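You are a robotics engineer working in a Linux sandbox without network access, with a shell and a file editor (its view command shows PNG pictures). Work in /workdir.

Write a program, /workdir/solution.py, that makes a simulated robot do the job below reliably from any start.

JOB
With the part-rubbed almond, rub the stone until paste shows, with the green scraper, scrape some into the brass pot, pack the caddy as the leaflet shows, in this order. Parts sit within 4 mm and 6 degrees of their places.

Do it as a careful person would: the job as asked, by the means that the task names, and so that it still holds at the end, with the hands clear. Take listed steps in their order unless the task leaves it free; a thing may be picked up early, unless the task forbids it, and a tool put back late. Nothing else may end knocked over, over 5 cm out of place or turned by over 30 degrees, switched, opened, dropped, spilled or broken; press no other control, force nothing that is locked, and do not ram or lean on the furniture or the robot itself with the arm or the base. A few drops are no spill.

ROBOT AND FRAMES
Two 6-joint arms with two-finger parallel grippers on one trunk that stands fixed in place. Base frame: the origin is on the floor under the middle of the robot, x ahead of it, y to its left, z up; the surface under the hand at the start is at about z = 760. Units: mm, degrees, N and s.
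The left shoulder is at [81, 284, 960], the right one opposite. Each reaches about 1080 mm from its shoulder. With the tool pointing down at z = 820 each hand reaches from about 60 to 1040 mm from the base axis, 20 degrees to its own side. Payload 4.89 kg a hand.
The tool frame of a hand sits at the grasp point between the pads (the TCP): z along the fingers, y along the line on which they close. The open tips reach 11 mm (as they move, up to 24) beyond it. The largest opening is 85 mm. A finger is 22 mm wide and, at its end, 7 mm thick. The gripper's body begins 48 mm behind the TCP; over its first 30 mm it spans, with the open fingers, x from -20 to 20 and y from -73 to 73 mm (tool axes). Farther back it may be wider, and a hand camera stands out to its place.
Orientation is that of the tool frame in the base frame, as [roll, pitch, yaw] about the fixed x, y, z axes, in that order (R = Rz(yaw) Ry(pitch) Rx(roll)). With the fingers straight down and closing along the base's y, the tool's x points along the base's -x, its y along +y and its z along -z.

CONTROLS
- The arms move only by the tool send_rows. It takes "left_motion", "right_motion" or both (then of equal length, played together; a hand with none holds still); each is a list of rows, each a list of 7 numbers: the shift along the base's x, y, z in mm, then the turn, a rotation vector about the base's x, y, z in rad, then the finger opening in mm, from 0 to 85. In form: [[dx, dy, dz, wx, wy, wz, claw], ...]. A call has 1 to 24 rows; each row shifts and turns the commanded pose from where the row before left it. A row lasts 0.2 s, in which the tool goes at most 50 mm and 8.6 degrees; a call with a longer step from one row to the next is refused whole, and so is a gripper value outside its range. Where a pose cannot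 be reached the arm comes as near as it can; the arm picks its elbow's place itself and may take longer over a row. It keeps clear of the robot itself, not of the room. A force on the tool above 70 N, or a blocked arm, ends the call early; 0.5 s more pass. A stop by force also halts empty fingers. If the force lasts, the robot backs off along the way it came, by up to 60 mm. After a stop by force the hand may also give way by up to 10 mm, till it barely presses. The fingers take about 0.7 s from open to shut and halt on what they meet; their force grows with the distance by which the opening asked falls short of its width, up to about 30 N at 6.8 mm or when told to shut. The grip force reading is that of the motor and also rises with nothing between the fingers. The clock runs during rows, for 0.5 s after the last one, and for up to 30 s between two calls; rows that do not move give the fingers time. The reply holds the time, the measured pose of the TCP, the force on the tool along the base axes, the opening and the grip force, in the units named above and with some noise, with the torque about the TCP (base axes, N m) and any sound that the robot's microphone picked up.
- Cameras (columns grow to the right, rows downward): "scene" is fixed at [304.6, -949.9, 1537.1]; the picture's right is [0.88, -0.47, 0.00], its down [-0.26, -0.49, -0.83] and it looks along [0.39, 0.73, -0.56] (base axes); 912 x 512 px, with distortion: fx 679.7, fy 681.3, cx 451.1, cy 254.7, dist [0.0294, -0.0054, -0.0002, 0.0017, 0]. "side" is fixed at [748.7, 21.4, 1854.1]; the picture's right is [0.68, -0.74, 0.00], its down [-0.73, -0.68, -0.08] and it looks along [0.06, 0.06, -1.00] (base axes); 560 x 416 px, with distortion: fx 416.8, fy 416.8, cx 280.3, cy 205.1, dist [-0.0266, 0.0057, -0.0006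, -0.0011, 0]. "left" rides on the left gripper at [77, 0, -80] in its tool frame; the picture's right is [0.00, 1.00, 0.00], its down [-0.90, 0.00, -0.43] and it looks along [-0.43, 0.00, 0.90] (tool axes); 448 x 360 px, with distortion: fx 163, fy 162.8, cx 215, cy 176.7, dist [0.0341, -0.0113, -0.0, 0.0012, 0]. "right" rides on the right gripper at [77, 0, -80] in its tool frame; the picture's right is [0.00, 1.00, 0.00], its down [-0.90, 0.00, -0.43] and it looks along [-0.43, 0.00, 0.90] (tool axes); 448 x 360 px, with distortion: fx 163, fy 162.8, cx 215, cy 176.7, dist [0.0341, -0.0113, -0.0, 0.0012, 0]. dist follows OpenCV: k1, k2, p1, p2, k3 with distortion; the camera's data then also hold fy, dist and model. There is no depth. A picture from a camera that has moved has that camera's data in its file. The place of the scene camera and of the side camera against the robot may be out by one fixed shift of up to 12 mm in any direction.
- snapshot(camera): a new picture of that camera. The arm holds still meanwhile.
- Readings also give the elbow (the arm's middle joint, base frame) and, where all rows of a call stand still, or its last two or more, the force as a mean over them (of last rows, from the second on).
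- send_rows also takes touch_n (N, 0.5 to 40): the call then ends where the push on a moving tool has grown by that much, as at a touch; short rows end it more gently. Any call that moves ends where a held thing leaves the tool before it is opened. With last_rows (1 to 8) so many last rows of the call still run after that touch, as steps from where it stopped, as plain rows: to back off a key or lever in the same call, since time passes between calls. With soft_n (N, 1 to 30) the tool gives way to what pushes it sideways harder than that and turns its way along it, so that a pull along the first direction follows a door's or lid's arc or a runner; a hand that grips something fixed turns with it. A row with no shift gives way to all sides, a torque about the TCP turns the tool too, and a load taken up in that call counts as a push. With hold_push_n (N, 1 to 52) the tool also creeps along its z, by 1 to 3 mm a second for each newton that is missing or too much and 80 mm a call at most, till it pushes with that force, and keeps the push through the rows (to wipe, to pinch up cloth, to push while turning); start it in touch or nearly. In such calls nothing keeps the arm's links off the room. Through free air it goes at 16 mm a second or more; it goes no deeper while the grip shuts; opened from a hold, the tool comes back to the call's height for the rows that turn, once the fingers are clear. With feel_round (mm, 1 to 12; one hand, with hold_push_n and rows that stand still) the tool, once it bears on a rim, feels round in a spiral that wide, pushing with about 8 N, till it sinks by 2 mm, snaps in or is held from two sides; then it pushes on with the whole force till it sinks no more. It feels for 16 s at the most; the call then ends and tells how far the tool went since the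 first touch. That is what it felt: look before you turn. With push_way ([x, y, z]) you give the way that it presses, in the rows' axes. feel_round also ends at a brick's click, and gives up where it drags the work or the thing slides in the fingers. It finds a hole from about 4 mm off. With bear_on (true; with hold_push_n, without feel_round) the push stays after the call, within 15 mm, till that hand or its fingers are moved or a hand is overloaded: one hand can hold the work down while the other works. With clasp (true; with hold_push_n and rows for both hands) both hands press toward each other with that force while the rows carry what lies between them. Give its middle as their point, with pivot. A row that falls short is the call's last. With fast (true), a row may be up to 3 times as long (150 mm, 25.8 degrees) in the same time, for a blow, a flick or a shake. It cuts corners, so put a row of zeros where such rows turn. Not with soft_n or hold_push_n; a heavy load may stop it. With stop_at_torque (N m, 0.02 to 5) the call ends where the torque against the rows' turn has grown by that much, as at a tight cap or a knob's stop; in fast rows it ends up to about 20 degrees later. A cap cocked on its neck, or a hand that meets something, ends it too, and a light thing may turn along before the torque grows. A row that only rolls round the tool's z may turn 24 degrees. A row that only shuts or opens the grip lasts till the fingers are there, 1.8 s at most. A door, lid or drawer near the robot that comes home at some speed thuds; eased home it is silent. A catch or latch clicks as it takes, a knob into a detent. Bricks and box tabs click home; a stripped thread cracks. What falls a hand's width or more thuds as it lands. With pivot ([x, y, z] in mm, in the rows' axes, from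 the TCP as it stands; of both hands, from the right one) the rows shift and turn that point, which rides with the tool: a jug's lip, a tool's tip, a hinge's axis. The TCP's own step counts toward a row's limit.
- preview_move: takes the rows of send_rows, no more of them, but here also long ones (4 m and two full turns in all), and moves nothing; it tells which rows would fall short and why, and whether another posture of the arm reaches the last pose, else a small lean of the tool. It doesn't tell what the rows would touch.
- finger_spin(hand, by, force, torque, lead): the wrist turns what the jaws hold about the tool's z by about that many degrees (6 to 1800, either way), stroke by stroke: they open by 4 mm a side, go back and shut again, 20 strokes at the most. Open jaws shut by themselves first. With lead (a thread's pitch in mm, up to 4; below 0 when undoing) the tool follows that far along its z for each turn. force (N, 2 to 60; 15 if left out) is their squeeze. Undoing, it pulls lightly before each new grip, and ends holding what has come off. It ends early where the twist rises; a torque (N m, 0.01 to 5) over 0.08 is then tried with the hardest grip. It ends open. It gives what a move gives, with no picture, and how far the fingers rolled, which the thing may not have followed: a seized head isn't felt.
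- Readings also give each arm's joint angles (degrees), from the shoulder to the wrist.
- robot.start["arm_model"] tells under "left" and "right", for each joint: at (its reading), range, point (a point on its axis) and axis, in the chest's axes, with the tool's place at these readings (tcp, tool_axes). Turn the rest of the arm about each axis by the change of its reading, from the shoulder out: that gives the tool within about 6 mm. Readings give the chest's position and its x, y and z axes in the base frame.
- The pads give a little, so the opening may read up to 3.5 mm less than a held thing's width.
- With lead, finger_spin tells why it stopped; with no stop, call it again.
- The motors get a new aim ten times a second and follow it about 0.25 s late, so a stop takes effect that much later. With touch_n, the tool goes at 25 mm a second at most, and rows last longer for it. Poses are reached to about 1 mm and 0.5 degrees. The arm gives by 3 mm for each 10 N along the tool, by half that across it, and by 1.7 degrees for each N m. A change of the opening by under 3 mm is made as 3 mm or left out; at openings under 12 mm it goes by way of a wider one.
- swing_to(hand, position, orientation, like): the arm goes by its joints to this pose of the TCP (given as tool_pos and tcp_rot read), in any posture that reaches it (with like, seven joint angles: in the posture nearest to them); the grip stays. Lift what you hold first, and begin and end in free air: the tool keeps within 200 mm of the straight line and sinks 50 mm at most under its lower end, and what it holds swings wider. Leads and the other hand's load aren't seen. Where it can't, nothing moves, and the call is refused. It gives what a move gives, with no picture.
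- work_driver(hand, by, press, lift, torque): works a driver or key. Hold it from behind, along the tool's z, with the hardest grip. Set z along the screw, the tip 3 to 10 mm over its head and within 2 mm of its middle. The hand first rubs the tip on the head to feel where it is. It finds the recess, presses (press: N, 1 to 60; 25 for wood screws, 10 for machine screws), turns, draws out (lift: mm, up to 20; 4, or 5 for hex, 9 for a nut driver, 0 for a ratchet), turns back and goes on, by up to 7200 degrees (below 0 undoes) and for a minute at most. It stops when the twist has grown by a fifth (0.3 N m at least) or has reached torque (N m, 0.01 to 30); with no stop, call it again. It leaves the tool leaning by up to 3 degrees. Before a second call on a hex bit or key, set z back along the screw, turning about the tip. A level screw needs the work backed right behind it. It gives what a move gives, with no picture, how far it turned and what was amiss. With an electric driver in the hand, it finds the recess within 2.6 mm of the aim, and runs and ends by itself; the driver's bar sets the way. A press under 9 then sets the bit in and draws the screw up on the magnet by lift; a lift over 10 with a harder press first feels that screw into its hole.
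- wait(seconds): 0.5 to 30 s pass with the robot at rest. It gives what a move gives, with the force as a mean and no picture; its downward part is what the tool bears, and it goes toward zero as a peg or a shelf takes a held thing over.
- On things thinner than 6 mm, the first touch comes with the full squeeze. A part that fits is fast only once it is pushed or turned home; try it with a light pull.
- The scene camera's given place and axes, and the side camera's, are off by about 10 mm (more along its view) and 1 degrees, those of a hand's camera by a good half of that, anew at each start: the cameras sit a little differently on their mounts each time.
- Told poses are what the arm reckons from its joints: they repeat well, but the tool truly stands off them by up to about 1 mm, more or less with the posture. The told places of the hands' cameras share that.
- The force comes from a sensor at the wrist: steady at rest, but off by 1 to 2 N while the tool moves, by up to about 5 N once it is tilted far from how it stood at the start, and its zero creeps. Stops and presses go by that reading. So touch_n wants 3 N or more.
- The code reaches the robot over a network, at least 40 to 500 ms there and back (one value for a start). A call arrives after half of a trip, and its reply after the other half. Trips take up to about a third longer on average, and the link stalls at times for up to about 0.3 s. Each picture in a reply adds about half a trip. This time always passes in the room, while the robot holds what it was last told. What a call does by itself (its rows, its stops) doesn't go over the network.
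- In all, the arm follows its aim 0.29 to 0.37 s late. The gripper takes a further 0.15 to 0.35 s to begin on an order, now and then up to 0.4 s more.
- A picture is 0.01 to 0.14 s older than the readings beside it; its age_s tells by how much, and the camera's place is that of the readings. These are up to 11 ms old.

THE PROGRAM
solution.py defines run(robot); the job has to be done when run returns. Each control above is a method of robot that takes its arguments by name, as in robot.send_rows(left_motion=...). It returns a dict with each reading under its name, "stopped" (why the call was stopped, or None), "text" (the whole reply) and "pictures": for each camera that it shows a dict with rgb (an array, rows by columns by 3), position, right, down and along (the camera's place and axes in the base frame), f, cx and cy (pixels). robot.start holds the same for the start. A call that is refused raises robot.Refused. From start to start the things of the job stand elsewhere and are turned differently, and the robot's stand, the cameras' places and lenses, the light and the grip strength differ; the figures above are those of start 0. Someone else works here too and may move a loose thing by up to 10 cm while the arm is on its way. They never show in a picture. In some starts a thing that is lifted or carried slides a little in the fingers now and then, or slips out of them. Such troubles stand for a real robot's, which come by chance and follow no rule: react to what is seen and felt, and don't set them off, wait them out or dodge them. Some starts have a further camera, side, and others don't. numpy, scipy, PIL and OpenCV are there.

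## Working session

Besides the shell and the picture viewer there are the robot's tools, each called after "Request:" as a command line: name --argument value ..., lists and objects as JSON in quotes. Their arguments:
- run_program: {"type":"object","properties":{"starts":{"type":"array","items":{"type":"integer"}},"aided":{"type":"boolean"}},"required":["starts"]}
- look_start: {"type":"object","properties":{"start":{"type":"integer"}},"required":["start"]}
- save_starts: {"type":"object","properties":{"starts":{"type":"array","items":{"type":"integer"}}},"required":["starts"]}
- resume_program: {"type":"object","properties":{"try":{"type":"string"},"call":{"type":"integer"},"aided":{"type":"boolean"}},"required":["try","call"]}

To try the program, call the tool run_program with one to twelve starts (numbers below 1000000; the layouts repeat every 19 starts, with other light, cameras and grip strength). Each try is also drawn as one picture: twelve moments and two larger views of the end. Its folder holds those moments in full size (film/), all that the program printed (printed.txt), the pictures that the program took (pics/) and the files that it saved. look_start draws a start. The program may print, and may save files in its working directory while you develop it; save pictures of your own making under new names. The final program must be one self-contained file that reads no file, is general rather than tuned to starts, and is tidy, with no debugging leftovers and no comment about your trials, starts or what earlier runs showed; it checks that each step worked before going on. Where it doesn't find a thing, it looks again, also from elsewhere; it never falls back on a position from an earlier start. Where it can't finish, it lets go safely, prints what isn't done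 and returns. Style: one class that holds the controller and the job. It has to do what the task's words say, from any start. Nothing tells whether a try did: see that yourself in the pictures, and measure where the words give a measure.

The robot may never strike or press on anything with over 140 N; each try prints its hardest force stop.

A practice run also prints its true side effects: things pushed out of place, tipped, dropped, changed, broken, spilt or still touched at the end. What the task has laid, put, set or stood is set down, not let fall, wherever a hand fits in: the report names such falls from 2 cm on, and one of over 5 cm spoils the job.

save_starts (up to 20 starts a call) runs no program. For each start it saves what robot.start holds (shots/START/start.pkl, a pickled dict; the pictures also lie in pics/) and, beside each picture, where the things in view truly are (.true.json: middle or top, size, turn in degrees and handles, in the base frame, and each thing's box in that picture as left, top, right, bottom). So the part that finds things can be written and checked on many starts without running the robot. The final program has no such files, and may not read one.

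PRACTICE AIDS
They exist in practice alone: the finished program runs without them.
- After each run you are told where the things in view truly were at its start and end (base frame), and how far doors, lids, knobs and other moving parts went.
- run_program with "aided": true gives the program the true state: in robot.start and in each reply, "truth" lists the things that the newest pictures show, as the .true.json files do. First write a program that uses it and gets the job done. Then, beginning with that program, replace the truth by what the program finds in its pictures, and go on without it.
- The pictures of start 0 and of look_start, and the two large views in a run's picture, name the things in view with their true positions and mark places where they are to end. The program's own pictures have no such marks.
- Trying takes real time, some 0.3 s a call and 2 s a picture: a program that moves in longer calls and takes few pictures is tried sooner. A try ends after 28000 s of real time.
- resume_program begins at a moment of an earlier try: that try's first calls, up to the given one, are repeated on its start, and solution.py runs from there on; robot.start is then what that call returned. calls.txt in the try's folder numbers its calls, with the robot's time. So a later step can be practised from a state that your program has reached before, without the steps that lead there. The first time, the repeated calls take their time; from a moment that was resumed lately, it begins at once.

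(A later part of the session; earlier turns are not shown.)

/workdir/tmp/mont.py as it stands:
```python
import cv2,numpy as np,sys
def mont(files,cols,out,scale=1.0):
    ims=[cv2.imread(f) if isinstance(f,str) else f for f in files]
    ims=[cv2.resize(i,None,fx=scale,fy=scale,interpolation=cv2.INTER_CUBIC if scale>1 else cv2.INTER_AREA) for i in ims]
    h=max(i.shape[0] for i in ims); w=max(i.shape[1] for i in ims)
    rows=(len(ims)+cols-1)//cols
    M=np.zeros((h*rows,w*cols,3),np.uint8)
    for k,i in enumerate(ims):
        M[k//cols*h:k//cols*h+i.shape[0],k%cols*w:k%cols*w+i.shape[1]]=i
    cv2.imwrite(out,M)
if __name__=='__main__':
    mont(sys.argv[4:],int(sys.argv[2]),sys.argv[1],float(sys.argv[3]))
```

View /workdir/tmp/v106.png

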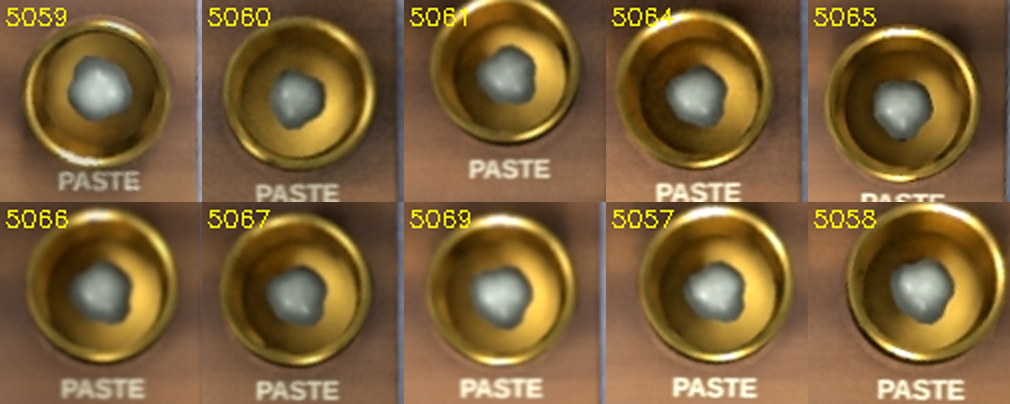

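View /workdir/runs/106_start5065/film.png

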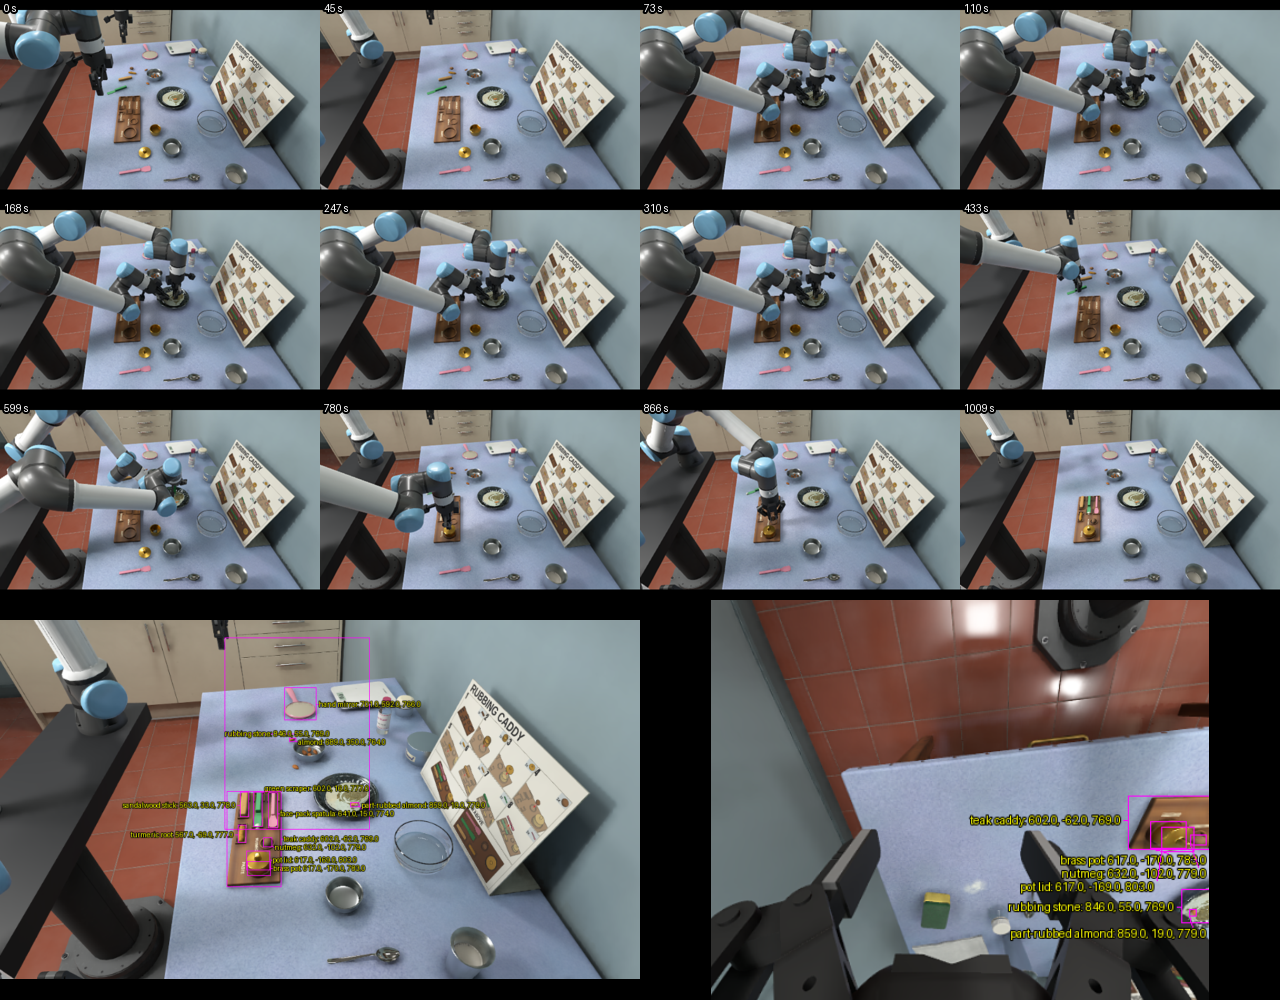

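View /workdir/runs/106_start5057/film.png

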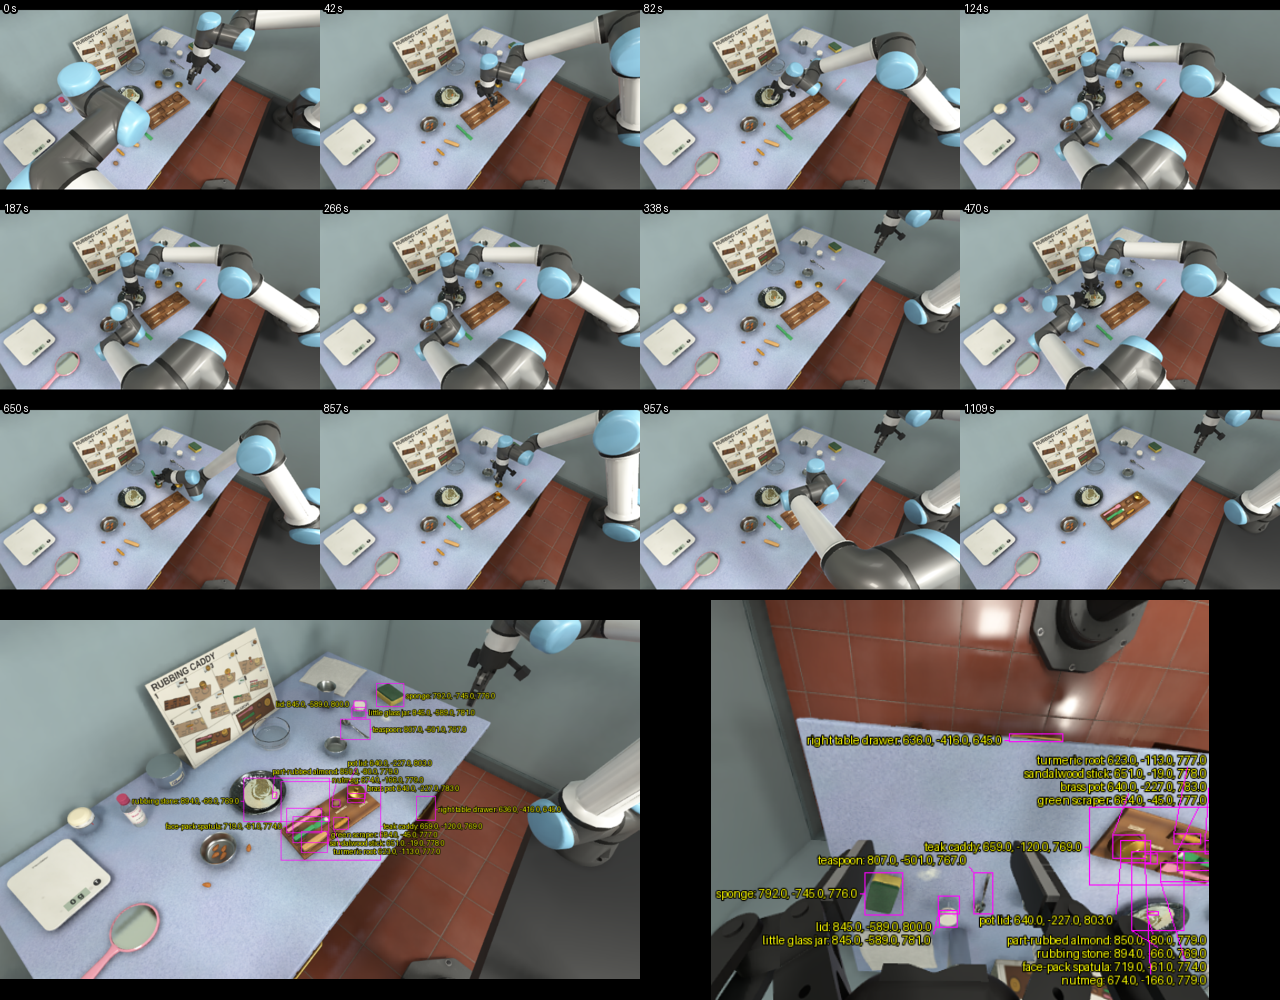

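```bash
cd /workdir && cat src/c_job.py | head -520
```

```text
# ------------------------------------------------------------------ the job

class Job:
    """Controller and job. A step that goes wrong raises an error; the hands are cleared and it is tried again."""

    def __init__(self, robot):
        self.robot = robot
        self.readings = robot.start
        self.claw = {hand: 85.0 for hand in SIDE}
        self.mount = {hand: np.zeros(6) for hand in SIDE}
        self.held = {hand: None for hand in SIDE}       # (name, tool pose in the part's frame)
        self.steadying = None                           # the hand that holds the stone down
        self.waiting = None                             # where the other hand is clear of it
        self.places = {}                                # where each thing was last known to be
        self.homes = {}                                 # where each part last lay free on the table
        self.edge = None                                # of the stone, from its middle
        self.patch = None                               # what was rubbed, from the stone's middle
        self.slides = []                                # the stone's place before each slide
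        self.room_made = False
        self.failed_swings = []                         # directions in which scraping broke off
        self.doubted = None                             # the pose that the last look did not bear out
        self.setbacks = 0                               # in the step at hand
        self.view = None                                # the picture in which a thing was last located
        self.rubs_left = RUBS
        self.sunk = None                                # the part that was just felt to sink into its place
        self.packed = []
        self.wide_views = [make_view(picture, np.zeros(6)) for picture in robot.start["pictures"].values()]

    def run(self):
        steps = [("find the caddy", self.survey), ("rub the stone", self.rub),
                 ("scrape paste into the pot", self.fill_pot), ("put the stone back", self.return_stone)]
        steps += [("pack the " + name, lambda name=name: self.pack(name)) for name in PARTS]
        undone, stuck = [], False
        for words, step in steps:
            if stuck or not self.attempt(words, step):
                undone.append(words)
                stuck = stuck or step != self.return_stone
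        self.clear_hands()
        print("Not done: " + ", ".join(undone) if undone else "Done.")

    def attempt(self, words, step):
        for self.setbacks in range(10):
            try:
                step()
                return True
            except Exception as trouble:
                print(f"Trying to {words}: {trouble}")
                self.clear_hands()
        return False

    def clear_hands(self):
        """Sets down what is held and takes both hands out of the way."""
        for _ in range(4):
            try:
                self.release_stone()
                for hand in SIDE:
                    if self.held[hand]:
                        self.set_down(hand)
                    self.park(hand)
                return
            except Exception as trouble:
                print(f"Clearing the hands: {trouble}")

    # -------------------------------------------------------------- moving

    def pose(self, hand):
        return frame(turn("xyz", self.readings[hand + "_tcp_rot"]), self.readings[hand + "_tool_pos"])

    def force(self, hand):
        return np.array(self.readings[hand + "_wrist_force"])

    def grips(self, hand, width, least=1.0):
        """Whether the fingers squeeze something of about this width."""
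        return -8 < self.readings[hand + "_finger_gap"] - width < 5 and self.readings[hand + "_gripper_force"] > least

    def send(self, hand, steps, **options):
        """Plays the steps and tells why they were stopped, if they were."""
        for first in range(0, len(steps), 24):
            rows = [[*map(float, np.r_[step, 0, 0, 0][:6]), float(self.claw[hand])] for step in steps[first:first + 24]]
            self.readings = self.robot.send_rows(**{hand + "_motion": rows}, **options)
            if self.held[hand] and not self.grips(hand, PARTS[self.held[hand][0]].width):
                raise RuntimeError(f"the {self.forget_load(hand)} slipped out of the fingers")
            if self.readings["stopped"]:
                return self.readings["stopped"]
        return None

    def forget_load(self, hand):
        """Notes that the held part now lies under the hand, and tells its name."""
        (name, grip), self.held[hand] = self.held[hand], None
        lying = self.pose(hand) @ np.linalg.inv(grip)
        self.places[name] = level(lying[:2, 3], TABLE_Z, bearing(lying[:, 0]))
        return name

    def move(self, hand, *goals, pace=45):
        for _ in range(4):
            stopped = self.send(hand, path_steps(hand, [self.pose(hand), *goals], pace))
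            if not stopped:
                return
            if "left the tool" not in stopped:
                break
        raise RuntimeError(stopped)

    def settle(self, hand, goal):
        """Takes out what is left of the way to a pose."""
        for _ in range(2):
            off = np.linalg.inv(goal) @ self.pose(hand)
            if apart(goal, self.pose(hand)) > 0.5 or Rotation.from_matrix(off[:3, :3]).magnitude() > 0.007:
                self.move(hand, goal)

    def feel(self, hand, goal, pace=2.0, force=3):
        """Moves slowly toward the goal and tells whether something was touched on the way."""
        return bool(self.send(hand, path_steps(hand, [self.pose(hand), goal], pace), touch_n=force))

    def grip(self, hand, opening):
        self.claw[hand] = opening
        self.send(hand, [np.zeros(6)])

    def lowest(self, hand, pose):
        """Height of the lowest point of the fingers and of what they hold."""
        points = np.array([[-11, 0, 24], [11, 0, 24]], float)
        if self.held[hand]:
            name, grip = self.held[hand]
            points = np.vstack([points, apply(np.linalg.inv(grip), np.vstack([np.zeros(3), *PARTS[name].solids]))])
        return apply(pose, points)[:, 2].min()

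    def at_height(self, hand, pose, height):
        return raised(pose, height - self.lowest(hand, pose))

    def clear_height(self, hand, *poses):
        """A height that is free along the way through these poses; things are carried no higher than they must be."""
        if not self.held[hand]:
            return TABLE_Z + 70
        way_points = np.linspace(poses[0][:2, 3], poses[-1][:2, 3], 30)
        if "pot" in self.packed and np.linalg.norm(way_points - self.slot("pot")[:2, 3], axis=1).min() < 110:
            return TABLE_Z + (68 if "lid" in self.packed else 46)
        return TABLE_Z + 42

    def travel(self, hand, goal, opening=None):
        """Goes up, across and down to the goal, after the other hand has made way."""
        if self.steadying is None:
            self.park(OTHER[hand])
        self.cross(hand, goal, opening)

    def cross(self, hand, goal, opening=None, height=None):
        start = self.pose(hand)
        height = height or self.clear_height(hand, start, goal)
        over = [self.at_height(hand, pose, height) for pose in (start, goal) if self.lowest(hand, pose) < height - 2]
        if self.lowest(hand, start) < height - (2 if self.held[hand] else 15):
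            self.move(hand, over.pop(0), pace=15)
        if opening is not None and not self.held[hand]:
            self.claw[hand] = opening
        self.move(hand, *over, *over[-1:], goal, pace=PARTS[self.held[hand][0]].pace if self.held[hand] else 45)

    def park(self, hand):
        rest = tool_pose((470, 590 * SIDE[hand], 1000), 0)
        if apart(self.pose(hand), rest) > 30:
            self.cross(hand, rest, 85)

    # -------------------------------------------------------------- looking

    def snap(self, camera):
        picture = self.robot.snapshot(camera=camera)["pictures"][camera]
        return make_view(picture, self.mount.get(camera, np.zeros(6)))

    def look(self, hand, point, heading, height=175, aside=0.0):
        """A picture of a point on the table from as nearly above it as the arm allows."""
        eye = np.array([point[0], point[1], TABLE_Z + height])
        poses = (tool_pose(eye - short * way(heading + swing), heading + swing, lean, CAMERA + [0, aside, 0])
                 for short, lean in ((18, 0), (60, 0), (100, 12), (140, 25), (220, 25))
                 for swing in (0, 30, -30, 60, -60, 90, -90, 120, -120, 150, -150, 180))
        pose = next((pose for pose in poses if reaches(hand, pose)), None)
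        if pose is None:
            raise RuntimeError("a thing lies out of reach")
        self.travel(hand, raised(pose, max(0, self.clear_height(hand, pose) - self.lowest(hand, pose))), 85)
        return self.snap(hand)

    def still_there(self, hand, thing, pose, least, within):
        """A last look from where the hand is, since someone may have moved the thing while it was on its way.
        A thing that was doubted, and then found at the same place again, is not doubted twice."""
        seen, agrees, _ = fit(self.snap(hand), thing, pose)
        there = (agrees > least and apart(seen, pose) < within
                 or self.doubted is not None and apart(self.doubted, pose) < 2.5)
        self.doubted = None if there else pose
        return there

    def nearer_hand(self, pose):
        busy = [hand for hand in SIDE if self.held[hand]]
        return busy[0] if busy else "left" if pose[1, 3] > 0 else "right"

    def overviews(self):
        """The wide pictures at hand, then new ones from more and more places."""
        yield from list(self.wide_views)
        self.wide_views = []
        for x, y in LOOKOUTS:
            hand = self.nearer_hand(level((x, y), TABLE_Z))
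            pose = tool_pose((x, y, TABLE_Z + 320), 0, 20 if x > 700 else 5, CAMERA)
            if reaches(hand, pose):
                self.travel(hand, pose, 85)
                self.wide_views.append(self.snap(hand))
                yield self.wide_views[-1]
        yield self.snap("scene")

    def search(self, name, rough, near):
        """Looks closely where a thing was last seen, then, with empty hands, wherever a wide picture hints at it."""
        def guesses():
            yield from [self.places[name]] if name in self.places else []
            for view in [] if any(self.held.values()) else self.overviews():
                yield from (guess for guess in rough(view) if guess is not None)

        tried = []
        for guess in guesses():
            distance = min(np.linalg.norm(guess[:2, 3] - shoulder(hand)[:2]) for hand in SIDE)
            if 330 < distance < 1130 and all(apart(guess, other) > 45 for other in tried):
                tried.append(guess)
                found = near(guess)
                if found is not None and apart(found, guess) > 30:
                    found = near(found)
                if found is not None:
                    self.places[name] = found
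                    return found
        raise RuntimeError(f"the {name} is not to be seen")

    def survey(self):
        self.locate_caddy()
        for hand in SIDE:
            self.calibrate(hand)

    def locate_caddy(self):
        def near(guess):
            hand = self.nearer_hand(guess)
            view = self.look(hand, guess[:3, 3], wrap(bearing(guess[:, 0]) + 90, 180), 175 if self.held[hand] else 250)
            return find_caddy(view, level(guess[:2, 3], TABLE_Z), 300, 300, self.packed)

        return self.search("caddy", lambda view: [find_caddy(view, WORK_AREA, 360, 680, self.packed)], near)

    def calibrate(self, hand):
        """Finds how the hand's camera sits on its mount, from the caddy's lettering seen from four sides."""
        caddy = self.places["caddy"]
        across = wrap(bearing(caddy[:, 0]) + 90, 180) - 5 * self.setbacks
        stands = ((across, 0), (across + 90, 60), (across + 25, 0), (across - 90, 60))
        views = [self.look(hand, caddy[:3, 3] - back * way(heading), heading) for heading, back in stands]
        told, mount, shift = [view.told for view in views], np.zeros(6), np.zeros(3)

        def misses(values):
            pose = caddy @ level(values[6:8], 0, values[8])
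            return np.concatenate([values[:6] / [5, 5, 8, 0.6, 0.6, 0.6]]
                                  + [label_misses(remount(camera, values[:6]), seen, pose)
                                     for camera, seen in zip(told, labels)])

        for rough in (True, False, False):
            labels = []
            for view in views:
                view.pose, pose = remount(view.told, mount), caddy @ level(shift[:2], 0, shift[2])
                if rough:
                    pose = fit(view, CADDY, pose, spans=(20, 10, 8))[0]
                labels.append(find_labels(view, pose, self.packed, 10 if rough else 5))
            solved = least_squares(misses, np.r_[mount, shift], loss="soft_l1")
            mount, shift = solved.x[:6], solved.x[6:]
        if sum(len(seen) >= 3 for seen in labels) < 3 or np.percentile(np.abs(solved.fun), 85) > 3:
            raise RuntimeError("the caddy's lettering does not agree between the pictures")
        self.mount[hand], self.places["caddy"] = mount, caddy @ level(shift[:2], 0, shift[2])

    def slot(self, name):
        x, y, z = PARTS[name].slot
        return self.places["caddy"] @ level((x, y), z)

    def see_slot(self, hand, name, heading, aside):
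        """Brings the caddy's pose up to date from near pictures of a part's place; a jump must be seen twice."""
        for side, within in ((1, 3.5), (-1, 4), (1, 12), (-1, 12)):
            last = self.places["caddy"]
            caddy = refine_caddy(self.look(hand, self.slot(name)[:3, 3], heading, 165, side * aside), last, self.packed)
            if caddy is None or apart(caddy, last) > 12:
                self.locate_caddy()
                continue
            self.places["caddy"] = caddy
            if apart(caddy, last) <= within:
                return
        raise RuntimeError("the caddy cannot be made out")

    def on_table(self, pose):
        """Whether a part at this pose would lie clear of the caddy and the stone's plate."""
        x, y, _ = np.abs(apply(np.linalg.inv(self.places["caddy"]), pose[:3, 3]))
        return (x > 155 or y > 65) and not ("stone" in self.places and apart(pose, self.places["stone"]) < 90)

    def locate(self, name, planner):
        """The exact pose of a loose part, seen by the hand that `planner` would take it with."""
        part = PARTS[name]

        def near(guess):
            hand, grip = planner(guess) or (self.nearer_hand(guess), tool_pose(np.zeros(3), 0))
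            self.view = self.look(hand, guess[:3, 3], heading_and_tilt(hand, guess @ grip)[0], 175,
                                  45 if self.held[hand] else 0)
            found = measure(self.view, part, level(guess[:2, 3], TABLE_Z), 110, TABLE_HUES, part.sure[0])
            if name in self.homes and (found is None or not self.on_table(found)):
                taken = [self.slot(other) for other in self.packed]
                found = measure_fallen(self.view, part, level(guess[:2, 3], BOARD_Z), taken)
                if found is None and name == "lid":
                    found = measure_on_pot(self.view, self.slot(name))
            if found is not None and part.period == 180:
                found = level(found[:2, 3], found[2, 3], wrap(bearing(found[:, 0]), 180))
            return found

        return self.search(name, lambda view: spot(view, part, WORK_AREA, 340, 660, 2.5), near)

    def scraper_roll(self, pose):
        """How the scraper has rolled in a fall: a quarter turn shows from above, a half turn from aside."""
        offset = blade_offset(self.view, pose)
        if abs(offset) > 4:
            return 90 * np.sign(offset)
        return 180 if blade_offset(self.look(self.nearer_hand(pose), apply(pose, (0, 85, 0)), 0), pose) < -0.5 else 0

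    def locate_stone(self):
        """Finds the stone, and the almond if it shows on it."""
        def near(guess):
            hand = self.nearer_hand(guess)
            height, aside = (165, 85) if self.held[hand] else (190, 0)
            self.view = self.look(hand, guess[:3, 3], outward(hand, guess[:3, 3]), height, aside)
            stone = find_stone(self.view, guess, 200, 200)
            if stone is not None:
                stone, self.edge = refine_stone(self.view, stone)
            if stone is not None:
                self.places["almond"] = measure(self.view, ALMOND, stone, 50, STONE_HUES)
            return stone

        return self.search("stone", lambda view: [find_stone(view, WORK_AREA, 400, 660)], near)

    # -------------------------------------------------------------- taking and setting down

    def pick(self, name, planner):
        """Takes a part from the table and tells which hand has it."""
        for _ in range(4):
            pose = self.locate(name, planner)
            plan = planner(pose)
            roll = self.scraper_roll(pose) if name == "scraper" and name in self.homes and self.setbacks else 0
            if roll and apart(pose, self.homes[name]) < 15:
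                self.turn_scraper(pose, roll)
            elif roll or plan is None or pose[2, 3] > TABLE_Z + 1:
                self.retrieve(name, pose, planner)
            else:
                hand, grip = plan
                self.hover(hand, name, pose @ grip, 14)
                if not self.still_there(hand, PARTS[name], pose, 0.4, 3.8):
                    continue
                if self.take(hand, name, pose, grip, 2.5):
                    self.homes[name] = pose
                    return hand
                self.retrieve(name, pose, planner)
        raise RuntimeError(f"the {name} cannot be taken as it lies")

    def retrieve(self, name, pose, planner):
        """Takes a part that lies awkwardly, in any way that works, to where it lies free.
        It is turned there if only that suits the hand or the planner."""
        part, home = PARTS[name], self.homes.get(name, pose)
        if apart(home, pose) < 10:
            home = roomier(self.view, part, raised(pose, TABLE_Z - pose[2, 3]))
        axes = (home if part.period else pose)[:3, :3]
        homes = sorted((frame(turn("z", yaw) @ axes, home[:3, 3]) for yaw in (0, 180, 25, -25)),
                       key=lambda home: planner(home) is None)
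        changes = [level((share * part.radius, 0), 0) if part.period else level((0, 0), 0, 130 * share)
                   for share in (0, -0.45, 0.2, -0.7, 0.5)]
        highest = max(WALL_Z, pose[2, 3])
        heights = (pose[2, 3], TABLE_Z) if self.on_table(pose) else (highest, BOARD_Z, TABLE_Z + 3)
        for change, height in product(changes, heights):
            pose = raised(pose, height - pose[2, 3])
            plans = [(home, *plan) for home in homes if (plan := plan_grip(name, pose, home))]
            home, hand, grip = plans[0] if plans else (None, None, None)
            if hand and reaches(hand, pose @ change @ grip):
                self.hover(hand, name, raised(pose @ change @ grip, highest + 4 - height), 6 if part.period else 18)
                if self.take(hand, name, pose, change @ grip, part.height - part.tips + 2):
                    self.homes[name] = home
                    return self.set_down(hand)
        raise RuntimeError(f"the fingers cannot get at the {name}")

    def turn_scraper(self, pose, roll):
        """Passes the scraper from the left hand to the right one, which holds it a quarter turn farther round."""
        meeting, back = level(pose[:2, 3], TABLE_Z + 45, 0 if roll > 0 else 180), level((-36, 0), 0)
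        given, taken = (meeting @ rolled(PARTS["scraper"], angle * np.sign(roll)) for angle in (-45, 45))
        giver = plan_grip("scraper", pose @ back, given @ back, ("left",))
        taker = plan_grip("scraper", taken, self.homes["scraper"], ("right",))
        if giver and taker:
            self.hover("left", "scraper", pose @ back @ giver[1], 14)
            if self.take("left", "scraper", pose, back @ giver[1], 2.5):
                self.travel("left", given @ self.held["left"][1])
                self.cross("right", taken @ raised(taker[1], 28), 30)
                self.move("right", taken @ taker[1], pace=4)
                if self.take("right", "scraper", taken, taker[1], 2.5):
                    self.let_go("left")
                    return self.set_down("right")
        raise RuntimeError("the scraper cannot be turned over")

    def hover(self, hand, name, pose, play):
        """Brings the fingers above a grip, opened by `play` more than the part is wide."""
        part = PARTS[name]
        over = raised(pose, max(part.height, 18) - part.tips + 8)
        self.travel(hand, over, part.width + play)
        self.settle(hand, over)

    def take(self, hand, name, pose, grip, slack):
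        """Lowers the open fingers to within `slack` of the grip and shuts them; tells whether they have the part."""
        part, wide = PARTS[name], self.claw[hand]
        if self.feel(hand, pose @ grip, 4):
            if self.pose(hand)[2, 3] > (pose @ grip)[2, 3] + slack:
                return False
            self.move(hand, raised(self.pose(hand), 1))
        for tighter in np.arange(0, 4, 0.6):    # what is brittle gets no more squeeze than holds it
            self.grip(hand, max(part.shut - tighter, 0))
            if self.grips(hand, part.width, 1.9):
                inside = np.linalg.inv(grip)
                inside[[0, 2], 3] = (np.linalg.inv(self.pose(hand)) @ pose)[[0, 2], 3]
                self.held[hand], self.sunk = (name, np.linalg.inv(inside)), None
                return True
            self.grip(hand, wide)
        return False

    def lower(self, hand, goal, rise, beyond=6, force=3):
        """Lowers the held part from `rise` above the goal until it bears; tells how high above it that is."""
        pose = goal @ self.held[hand][1]
        self.settle(hand, raised(pose, rise))
        self.feel(hand, raised(self.pose(hand), -rise - beyond), force=force)
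        return self.pose(hand)[2, 3] - pose[2, 3]

    def let_go(self, hand):
        """Opens the fingers and draws them up along the part's sides."""
        self.grip(hand, PARTS[self.forget_load(hand)].width + 9)
        closing = self.pose(hand)[:3, 1]
        up = [0, 0, 1] - closing[2] * closing
        self.move(hand, moved(self.pose(hand), 30 * up / up[2]), pace=10)

    def set_down(self, hand):
        """Lays the held part back on the table."""
        name, grip = self.held[hand]
        self.travel(hand, raised(self.homes[name] @ grip, 25))
        high = self.lower(hand, self.homes[name], 25, 14)
        if high > 6:    # it may hang askew in the fingers
            self.lower(hand, self.homes[name], high + 2, 0, 8)
        self.let_go(hand)

    # -------------------------------------------------------------- rubbing

    def rub(self):
        """Rubs the almond to and fro on the steadied stone and leaves it beside the rubbed patch."""
        plan = self.plan_rubbing()
        if self.rubs_left <= RUBS - LEAST_RUBS and (plan is None or self.setbacks > 6):
            self.rubs_left = 0      # the scraper will show whether that was enough
            return
        if plan is None:
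            raise RuntimeError("the almond does not lie within reach on the stone")
        hand = plan.hand
        self.steady(hand, nest_pose(plan.patch, plan.heading, plan.lean), plan.hold, NEST_GAP + 8)
        face = self.feel_stone(hand, nest_pose(self.see_almond(plan), plan.heading, plan.lean))
        self.patch = plan.patch - self.places["stone"][:3, 3]
        bout, idle, first = max(4 - abs(plan.lean) // 3, 1), 0, self.view
        while self.rubs_left:
            if stone_creep(first, self.view, self.places["stone"]) > 5:
                raise RuntimeError("the stone creeps away under the fingertips")
            rubs = min(self.rubs_left, bout)
            rubbed = self.rub_bout(plan, face, rubs, plan.aside if rubs == self.rubs_left else plan.patch)
            drift = np.linalg.norm(self.places["almond"][:3, 3] - self.see_almond(plan))
            if rubbed and drift < 8:
                self.rubs_left -= rubbed
            elif (idle := idle + 1) == 3:
                raise RuntimeError("the almond does not stay between the fingertips")
            bout = min(2 * bout, 14) if rubbed == rubs and drift < 3 else (bout + 1) // 2
        self.release_stone()

    def plan_rubbing(self):
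        """A plan, or None. Where the stone stands too far off for a good hold, it is first drawn a little nearer."""
        stone = self.locate_stone()
        for swing in (50, -50):
            if self.places["almond"] is None:
                hand = self.nearer_hand(stone)
                view = self.look(hand, stone[:3, 3], outward(hand, stone[:3, 3]) + swing, 150)
                self.places["almond"] = measure(view, ALMOND, stone, 50, STONE_HUES, 0.4)
        almond = self.places["almond"]
        if almond is None:
            return None
        plan = plan_rub(stone, self.edge, almond)
        if plan.worth < (8 if self.patch is None else -2) and len(self.slides) < 3:
            view = self.look(self.nearer_hand(stone), stone[:3, 3] - [120, 0, 0], 0, 280)
            options = [(plan.worth, plan.worth, None)]
            for shift in free_shifts(view, stone):
                worth = plan_rub(moved(stone, shift), self.edge, moved(almond, shift)).worth
                options.append((worth - 0.05 * np.linalg.norm(shift), worth, shift))
            worth, shift = best(options)
            if worth < 3 and not self.room_made:
                self.make_room()
                return self.plan_rubbing()
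            if shift is not None:
                self.slide_stone(shift)
                return self.plan_rubbing()
        return plan if plan.hand else None

    def make_room(self):
        """Slides the caddy a little toward the robot, out of the stone's way."""
        caddy, self.room_made = self.locate_caddy(), True
        hand, spot = self.nearer_hand(caddy), apply(caddy, (4, -6, BOARD_Z - TABLE_Z))
        if room_for_caddy(self.look(hand, spot - [80, 0, 0], 0, 280), caddy, CADDY_SHIFT):
            self.press(hand, tool_pose(spot, 0, 30, FINGERTIP), [CADDY_SHIFT / 12] * 12)
            self.locate_caddy()

    def slide_stone(self, shift):
        """Slides the stone in its plate under the fingertips, which stay clear of the almond."""
        stone, almond, hand = self.places["stone"], self.places["almond"], self.nearer_hand(self.places["stone"])
        near_side = 180 + wrap(bearing(shift), 180)
        spots = [stone[:3, 3] + radius * way(near_side) for radius in (38, 0, -20)]
        spot = max(spots, key=lambda spot: 0 if almond is None else min(np.linalg.norm(spot - almond[:3, 3]), 33))
        self.slides.append(stone)
        self.press(hand, tool_pose(spot, outward(hand, spot), 30, FINGERTIP), [shift / 18] * 18)
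        self.places["stone"] = moved(stone, shift)

    def return_stone(self):
        for _ in range(3):
            if not self.slides or apart(self.locate_stone(), self.slides[0]) < 15:
                return
            self.slide_stone((self.slides[0] - self.places["stone"])[:3, 3])
        raise RuntimeError("the stone does not go along with the fingertips")

    def press(self, hand, pose, steps=()):
        """Presses the fingertips down at this pose and plays the steps; without steps the push stays."""
        self.travel(hand, raised(pose, 12), HOLD_GAP)
```

```bash
cd /workdir && sed -n '517,900p' src/c_job.py
```

```text
    def press(self, hand, pose, steps=()):
        """Presses the fingertips down at this pose and plays the steps; without steps the push stays."""
        self.travel(hand, raised(pose, 12), HOLD_GAP)
        zero = np.clip(self.force(hand)[2], -4, 4)
        if not self.feel(hand, raised(pose, -6), 3) or abs(self.pose(hand)[2, 3] - pose[2, 3]) > 4:
            raise RuntimeError("the fingertips did not come down at the height they should")
        self.send(hand, [np.zeros(3)] * 6 + list(steps), hold_push_n=float(zero + (11 if steps else 15)),
                  push_way=[0, 0, -1], bear_on=not steps)

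    def steady(self, hand, work, hold, opening=None):
        """The hand waits beside its work while the other one comes to hold the stone down."""
        self.waiting = waiting_pose(hand, work, hold)
        self.travel(hand, self.waiting, opening)
        self.steadying = OTHER[hand]
        self.press(self.steadying, hold)

    def release_stone(self):
        holder, self.steadying = self.steadying, None
        if holder:
            self.cross(OTHER[holder], self.waiting, None, STONE_Z + 22)
            self.park(holder)

    def see_almond(self, plan):
        """Where the almond is, seen from just above it."""
        hand, last = plan.hand, self.places["almond"][:3, 3]
        self.cross(hand, raised(nest_pose(last, plan.heading, plan.lean), 35), NEST_GAP + 8, STONE_Z + 10)
        self.view = self.snap(hand)
        almond = measure(self.view, ALMOND, level(last, STONE_Z), 40, STONE_HUES)
        if (almond is None or np.linalg.norm(almond[:3, 3] - last) > 16
                or abs(wrap(bearing(almond[:, 0]) - plan.heading, 180)) > 20):
            raise RuntimeError("the almond does not lie as it was left")
        self.places["almond"] = almond
        return almond[:3, 3]

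    def feel_stone(self, hand, nest):
        """The height at which the fingertips touch the stone beside the almond, away from the other hand."""
        middle = self.places["stone"]
        beside = max((moved(nest, side * 23 * nest[:3, 1]) for side in (-1, 1)),
                     key=lambda pose: (-max(apart(pose, middle), 38), apart(pose, self.pose(OTHER[hand]))))
        self.claw[hand] = NEST_GAP + 4
        self.move(hand, raised(beside, 20), raised(beside, 6), pace=15)
        if not self.feel(hand, raised(beside, -8), 1.5) or abs(self.pose(hand)[2, 3] - nest[2, 3] + 2.5) > 2.5:
            raise RuntimeError("the stone's face is not where it should be")
        face = self.lowest(hand, self.pose(hand))
        self.move(hand, raised(beside, 15))
        return face

    def nest_almond(self, hand, nest, face):
        """Narrows the fingertips over the almond's flanks. They must not stop wider than asked,
        or they go on to squeeze at the first touch and snap off it."""
        self.claw[hand] = NEST_GAP + 8
        self.move(hand, raised(nest, 12), pace=12)
        self.settle(hand, raised(nest, 12))
        free = self.force(hand)
        self.feel(hand, self.at_height(hand, self.pose(hand), face + 4.8), 3)
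        for gap in NEST_GAP + np.array([0, 0.3, -0.2, 0.15, 0.45, -0.1, 0.4, -0.3]):
            self.grip(hand, gap)
            if self.readings[hand + "_finger_gap"] < gap:
                return free
            self.grip(hand, gap + 7)
        self.grip(hand, NEST_GAP)
        return free

    def rub_bout(self, plan, face, rubs, end):
        """Presses the almond on the stone, rubs it on the patch and slides it to the end point.
        Tells in how many of the rubs it was felt to bear the push."""
        hand, start = plan.hand, self.places["almond"][:3, 3]
        nest, ahead, across = nest_pose(start, plan.heading, plan.lean), way(plan.heading), way(plan.heading + 90)
        free = self.nest_almond(hand, nest, face)

        def pressed(point, gain):
            """The pose abreast of a point at the height that gives the rubbing force, the fingertips off the stone."""
            deeper = gain * np.clip(RUB_FORCE - (self.force(hand) - free)[2], -3, 4)
            return self.at_height(hand, moved(nest, across * ((point - start) @ across)),
                                  max(self.lowest(hand, self.pose(hand)) - deeper, face + 1.2))

        for _ in range(4):
            if (self.force(hand) - free)[2] < 1.5:
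                self.move(hand, pressed(start, 0.3))
        if self.lowest(hand, self.pose(hand)) > face + 5.3:
            raise RuntimeError("the fingertips stand on top of the almond")
        self.move(hand, pressed(start, 0.25), pressed(plan.patch, 0.25), pace=5)
        rubbed, creep = 0, 0.25 * plan.lean * ahead     # under leaning fingers the almond creeps on in each rub
        for count in range(rubs):
            along = np.clip((plan.patch - start) @ ahead, -2, 2) * ahead
            steps = np.outer(np.diff(RUB_SWING * np.sin(np.linspace(0, 8 * np.pi, 25))), across) + (along - creep) / 24
            steps[0] += (pressed(plan.patch, 0.2) - self.pose(hand))[:3, 3]
            nest, start = moved(nest, along - creep), start + along
            if not self.send(hand, steps) and np.linalg.norm(self.force(hand) - free) > 1.5:
                rubbed += 1
            if rubbed < count:
                break
        left_at = start + across * (((end if rubbed == rubs else plan.patch) - start) @ across)
        self.move(hand, pressed(left_at, 0.2), pace=5)
        self.places["almond"] = level(left_at, STONE_Z, plan.heading)
        self.grip(hand, NEST_GAP + 8)
        self.move(hand, raised(self.pose(hand), 12))
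        return rubbed

    # -------------------------------------------------------------- scraping

    def fill_pot(self):
        """Scrapes and wipes until a good dab lies in the pot; rubs more where the stone yields too little."""
        if self.rubs_left:
            self.rub()
        self.locate_stone()
        self.locate("pot", lambda pose: plan_grip("pot", pose))
        hand = self.pick("scraper", plan_scraper_grip)
        for _ in range(2):
            self.scrape(hand)
            for wipes_left in (3, 2, 1, 0):
                pot = self.locate("pot", lambda pose: (hand, tool_pose(np.zeros(3), 0)))
                if not wipes_left or not paste_on_blade(self.view, self.held_scraper(hand)):
                    break
                self.wipe_into_pot(hand, pot)
            dab = paste_in_pot(self.view, pot)
            if dab > GOOD_DAB:
                break
        self.set_down(hand)
        if dab < LEAST_DAB:
            self.rubs_left = RUBS // 2
            raise RuntimeError("too little paste has come into the pot")

    def held_scraper(self, hand):
        """The scraper's pose, checked in the hand's last picture."""
        scraper = self.pose(hand) @ np.linalg.inv(self.held[hand][1])
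        if not lies_in_hand(self.view, scraper):
            raise RuntimeError("the scraper has tipped in the fingers")
        return scraper

    def scrape(self, hand):
        """Pushes the blade's edge over the rubbed patch, lane by lane."""
        stone = self.locate_stone()
        self.held_scraper(hand)
        plan = plan_scrape(hand, self.held[hand][1], stone, self.edge, stone[:3, 3] + self.patch, self.places["almond"],
                           [swing for swing in (0, 15, 30, 45) if swing not in self.failed_swings])
        if plan is None:
            self.failed_swings = []
            raise RuntimeError("the blade cannot get at the rubbed patch")
        swing, strokes, hold = plan
        self.failed_swings.append(swing)
        self.steady(hand, strokes[0][0], hold)
        lifted = []
        for first, last in strokes:
            self.move(hand, *lifted, raised(first, 20), raised(first, 12), pace=25)
            if not self.feel(hand, raised(first, -12)):
                raise RuntimeError("the blade did not meet the stone")
            self.send(hand, [[0, 0, -0.6]] + [(last - first)[:3, 3] / 10] * 10 + [np.zeros(3)])
            lifted = [raised(last, 20)]
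        self.failed_swings.pop()
        self.release_stone()

    def wipe_into_pot(self, hand, pot):
        """Draws the blade's edge backward over the pot's floor."""
        heading = outward(hand, pot[:3, 3]) + 15 * SIDE[hand]
        ahead = way(heading)
        start = blade_pose(self.held[hand][1], [*pot[:2, 3], POT_FLOOR_Z] - 5 * ahead, heading, 58)
        self.travel(hand, raised(start, 34))
        if not self.still_there(hand, PARTS["pot"], pot, 0.15, 7):
            return
        if not self.feel(hand, raised(start, -10), 2.5) or abs(self.pose(hand)[2, 3] - start[2, 3]) > 9:
            raise RuntimeError("the blade did not meet the pot's floor")
        up, still = np.array([0, 0, 2.5]), np.zeros(3)
        stroke = [2 * up, -12 * ahead, still, -up, -up, still] + [2.4 * ahead] * 5 + [still]
        self.send(hand, [-0.3 * up, 2.5 * ahead, 2.5 * ahead, still] + stroke * 5 + [2 * up])
        self.move(hand, raised(start, 42), pace=15)

    # -------------------------------------------------------------- packing

    def pack(self, name):
        if self.setbacks:
            self.locate_caddy()
        left_there = name in self.places and apart(self.places[name], self.slot(name)) < 25
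        if left_there and self.sunk == name and self.setbacks > 2:
            print(f"The {name} was felt to sink into its place and shows nowhere else, so it is left there.")
        elif not left_there or not self.check(name):
            self.put_in(self.pick(name, lambda pose: plan_grip(name, pose, self.slot(name))), name)
            if not self.check(name):
                raise RuntimeError(f"the {name} does not sit in its place")
        self.packed.append(name)

    def put_in(self, hand, name):
        """Lowers the held part into its place, feeling round a little where it bears too high."""
        part, grip = PARTS[name], self.held[hand][1]

        def goal():
            return self.slot(name) if part.period else frame(self.homes[name][:3, :3], self.slot(name)[:3, 3])

        for _ in range(3):
            self.see_slot(hand, name, heading_and_tilt(hand, goal() @ grip)[0], 35 if part.radius > 30 else 0)
            if not reaches(hand, goal() @ grip):
                raise RuntimeError("the caddy has gone out of this hand's reach")
            self.travel(hand, raised(goal() @ grip, part.wall + 12))
            if self.still_there(hand, CADDY, self.places["caddy"], 0.08, 10):
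                break
        high, place = self.lower(hand, goal(), part.wall + 12), goal()
        if high > 3:
            strict = self.setbacks < 3      # later on, allow for a part that has slid down in the fingers
            for shift in ((2, 0), (-2, 0), (0, 2), (0, -2), *product((2, -2), repeat=2)):
                self.move(hand, raised(self.pose(hand), 3))
                left = self.lower(hand, place @ level(shift, 0), high + 3)
                if left < 2.3 or (left < high - 2.5 and not strict):
                    break
            else:
                if strict:
                    self.move(hand, raised(self.pose(hand), part.wall + 10), pace=10)
                    raise RuntimeError(f"the {name} does not sink into its place")
                self.move(hand, raised(self.pose(hand), 3))
                self.lower(hand, place, high + 3, 1, 7)
        self.sunk = name if self.pose(hand)[2, 3] < (place @ grip)[2, 3] + 3 else None
        self.let_go(hand)

    def check(self, name):
        """Whether the part sits in its place, as seen from above; in doubt, the caddy is looked for anew."""
        if name == "lid" and self.sunk != name and self.setbacks < 4:
            return False    # from above, a lid that rides on the pot's rim looks seated
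        hand = min(SIDE, key=lambda hand: apart(self.pose(hand), self.slot(name)))
        heading = heading_and_tilt(hand, self.pose(hand))[0]
        if sits(self.look(hand, self.slot(name)[:3, 3], heading, 165), name, self.places["caddy"]):
            return True
        caddy = self.locate_caddy()
        view = self.look(hand, self.slot(name)[:3, 3], wrap(bearing(caddy[:, 0]) + 90, 180))
        exact = refine_caddy(view, caddy, self.packed + [name])
        return sits(view, name, caddy if exact is None else exact)


def run(robot):
    Job(robot).run()
```

```bash
cd /workdir && ls runs/106_start5057; head -c 600 runs/106_start5057/calls.txt; echo; awk '{print}' runs/106_start5057/calls.txt | cut -c1-220 | sed -n '190,275p'
```

```text
calls.txt
film
film.png
pics
printed.txt
solution.py
1 2.9 s send_rows
2 4.9 s send_rows
3 5.3 s snapshot
4 9.2 s send_rows
5 14.6 s send_rows
6 15.0 s snapshot
7 19.4 s send_rows
8 19.8 s snapshot
9 22.8 s send_rows
10 23.2 s snapshot
11 27.4 s send_rows
12 27.8 s snapshot
13 32.8 s send_rows
14 37.2 s send_rows
15 37.6 s snapshot
16 42.0 s send_rows
17 42.4 s snapshot
18 45.4 s send_rows
19 45.8 s snapshot
20 50.0 s send_rows
21 50.4 s snapshot
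22 56.7 s send_rows
23 59.3 s send_rows
24 59.6 s snapshot
25 64.9 s send_rows
26 65.2 s snapshot
27 82.0 s send_rows
28 84.2 s send_rows
29 90.0 s send_rows
30 91.8 s send_rows
31 95.8 s send_rows
32 9
190 543.2 s snapshot
191 545.0 s send_rows
192 547.2 s send_rows
193 547.6 s snapshot
194 549.5 s send_rows
195 549.9 s snapshot
196 552.7 s send_rows
197 553.0 s snapshot
198 555.4 s send_rows
199 557.0 s send_rows
200 558.5 s send_rows
201 563.3 s send_rows
202 563.7 s snapshot
203 567.3 s send_rows
204 572.1 s send_rows
205 574.2 s send_rows
206 576.4 s send_rows
207 578.4 s send_rows
208 581.0 s send_rows
209 584.4 s send_rows
210 586.2 s send_rows
211 588.7 s send_rows
212 592.1 s send_rows
213 594.2 s send_rows
214 596.7 s send_rows
215 600.0 s send_rows
216 601.4 s send_rows
217 603.6 s send_rows
218 605.4 s send_rows
219 609.8 s send_rows
220 613.0 s send_rows
221 613.4 s snapshot
222 616.7 s send_rows
223 617.1 s snapshot
224 621.4 s send_rows
225 627.2 s send_rows
226 633.1 s send_rows
227 637.6 s send_rows
228 639.3 s send_rows
229 641.9 s send_rows
230 642.3 s snapshot
231 645.4 s send_rows
232 646.0 s snapshot
233 649.9 s send_rows
234 655.7 s send_rows
235 661.5 s send_rows
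236 665.9 s send_rows
237 667.5 s send_rows
238 670.2 s send_rows
239 670.5 s snapshot
240 673.8 s send_rows
241 674.2 s snapshot
242 678.3 s send_rows
243 684.1 s send_rows
244 689.9 s send_rows
245 694.3 s send_rows
246 696.0 s send_rows
247 698.6 s send_rows
248 699.0 s snapshot
249 705.1 s send_rows
250 706.9 s send_rows
251 708.1 s send_rows
252 709.3 s send_rows
253 712.0 s send_rows
254 713.2 s send_rows
255 714.4 s send_rows
256 716.4 s send_rows
257 718.0 s send_rows
258 719.8 s send_rows
259 721.2 s send_rows
260 725.5 s send_rows
261 725.9 s snapshot
262 730.5 s send_rows
263 732.5 s send_rows
264 734.3 s send_rows
265 738.3 s send_rows
266 742.5 s send_rows
267 742.9 s snapshot
268 747.5 s send_rows
269 749.3 s send_rows
270 751.1 s send_rows
271 755.1 s send_rows
272 760.2 s send_rows
273 760.6 s snapshot
274 766.1 s send_rows
275 767.8 s send_rows
```

```bash
cd /workdir && grep -n snapshot runs/106_start5057/calls.txt | awk '{print NR": "$0}' | sed -n '8,70p' | tr '\n' ';'; echo; ls runs/106_start5057/pics | grep png | tr '\n' ' '; sed -n '275,310p' runs/106_start5057/calls.txt | tr '\n' ';'; cat tmp/c204.py
```

```text
8: 19:19 45.8 s snapshot;9: 21:21 50.4 s snapshot;10: 24:24 59.6 s snapshot;11: 26:26 65.2 s snapshot;12: 32:32 96.3 s snapshot;13: 38:38 111.3 s snapshot;14: 57:57 159.0 s snapshot;15: 77:77 221.8 s snapshot;16: 106:106 324.4 s snapshot;17: 113:113 343.6 s snapshot;18: 119:119 362.9 s snapshot;19: 136:136 406.8 s snapshot;20: 156:156 470.1 s snapshot;21: 168:168 494.8 s snapshot;22: 175:175 513.3 s snapshot;23: 177:177 516.1 s snapshot;24: 179:179 521.9 s snapshot;25: 181:181 527.9 s snapshot;26: 183:183 532.6 s snapshot;27: 185:185 535.0 s snapshot;28: 187:187 538.9 s snapshot;29: 190:190 543.2 s snapshot;30: 193:193 547.6 s snapshot;31: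 195:195 549.9 s snapshot;32: 197:197 553.0 s snapshot;33: 202:202 563.7 s snapshot;34: 221:221 613.4 s snapshot;35: 223:223 617.1 s snapshot;36: 230:230 642.3 s snapshot;37: 232:232 646.0 s snapshot;38: 239:239 670.5 s snapshot;39: 241:241 674.2 s snapshot;40: 248:248 699.0 s snapshot;41: 261:261 725.9 s snapshot;42: 267:267 742.9 s snapshot;43: 273:273 760.6 s snapshot;44: 279:279 779.1 s snapshot;45: 285:285 797.7 s snapshot;46: 291:291 818.0 s snapshot;47: 293:293 823.3 s snapshot;48: 295:295 825.7 s snapshot;49: 300:300 835.2 s snapshot;50: 302:302 838.2 s snapshot;51: 309:309 849.9 s snapshot;52: 311:311 853.1 s snapshot;53: 313:313 857.0 s snapshot;54: 318:318 865.9 s snapshot;55: 320:320 868.2 s snapshot;56: 327:327 879.7 s snapshot;57: 330:330 886.4 s snapshot;58: 334:334 891.5 s snapshot;59: 341:341 914.0 s snapshot;60: 343:343 918.5 s snapshot;61: 351:351 931.3 s snapshot;62: 353:353 936.3 s snapshot;63: 356:356 941.4 s snapshot;64: 364:364 958.7 s snapshot;65: 366:366 961.9 s snapshot;66: 372:372 972.9 s snapshot;67: 375:375 983.2 s snapshot;68: 377:377 990.0 s snapshot;69: 380:380 997.7 s snapshot;70: 384:384 1003.3 s snapshot;
000_left.png 000_right.png 000_scene.png 000_side.png 003_right.png 008_left.png 010_left.png 013_left.png 016_left.png 020_right.png 023_right.png 025_right.png 028_right.png 032_right.png 035_right.png 044_right.png 052_right.png 076_right.png 102_right.png 137_right.png 145_right.png 152_right.png 171_right.png 193_right.png 206_right.png 214_right.png 216_right.png 218_right.png 221_right.png 223_right.png 225_right.png 227_right.png 230_right.png 233_right.png 235_right.png 237_right.png 243_right.png 263_right.png 265_right.png 273_right.png 275_right.png 283_right.png 285_right.png 293_right.png 306_right.png 313_right.png 319_right.png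 326_right.png 332_right.png 339_right.png 341_right.png 343_right.png 348_right.png 350_right.png 357_right.png 359_right.png 362_right.png 367_right.png 369_right.png 376_right.png 379_left.png 383_left.png 391_left.png 393_left.png 401_left.png 403_left.png 406_left.png 415_left.png 417_left.png 423_left.png 426_right.png 428_right.png 431_left.png 435_left.png 441_left.png 443_left.png 450_left.png 452_left.png 454_left.png 459_left.png 461_left.png 467_left.png 471_right.png 473_right.png 479_right.png 481_right.png 487_right.png 275 767.8 s send_rows;276 769.7 s send_rows;277 773.7 s send_rows;278 778.7 s send_rows;279 779.1 s snapshot;280 784.7 s send_rows;281 786.4 s send_rows;282 788.2 s send_rows;283 792.2 s send_rows;284 797.4 s send_rows;285 797.7 s snapshot;286 803.2 s send_rows;287 805.2 s send_rows;288 811.0 s send_rows;289 812.8 s send_rows;290 817.6 s send_rows;291 818.0 s snapshot;292 822.9 s send_rows;293 823.3 s snapshot;294 825.3 s send_rows;295 825.7 s snapshot;296 828.1 s send_rows;297 830.5 s send_rows;298 832.2 s send_rows;299 834.8 s send_rows;300 835.2 s snapshot;301 837.9 s send_rows;302 838.2 s snapshot;303 839.8 s send_rows;304 843.4 s send_rows;305 844.8 s send_rows;306 846.6 s send_rows;307 848.1 s send_rows;308 849.5 s send_rows;309 849.9 s snapshot;310 852.7 s send_rows;import sys,json,glob; sys.path.insert(0,'/workdir'); sys.path.insert(0,'/workdir/tmp')
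from solution import *
from PIL import Image
from mont import mont
np.set_printoptions(precision=2,suppress=True,linewidth=200)
def pic(f):
    p=json.load(open(f[:-4]+'.json')); p['rgb']=np.array(Image.open(f).convert('RGB')); return p
if __name__=='__main__':
    fs=sorted(glob.glob('runs/064_start204/pics/*.png'))[4:13]
    ims=[cv2.imread(f) for f in fs]
    cv2.imwrite('tmp/m204.png',np.vstack([np.hstack(ims[i:i+3]) for i in (0,3,6)]))
```

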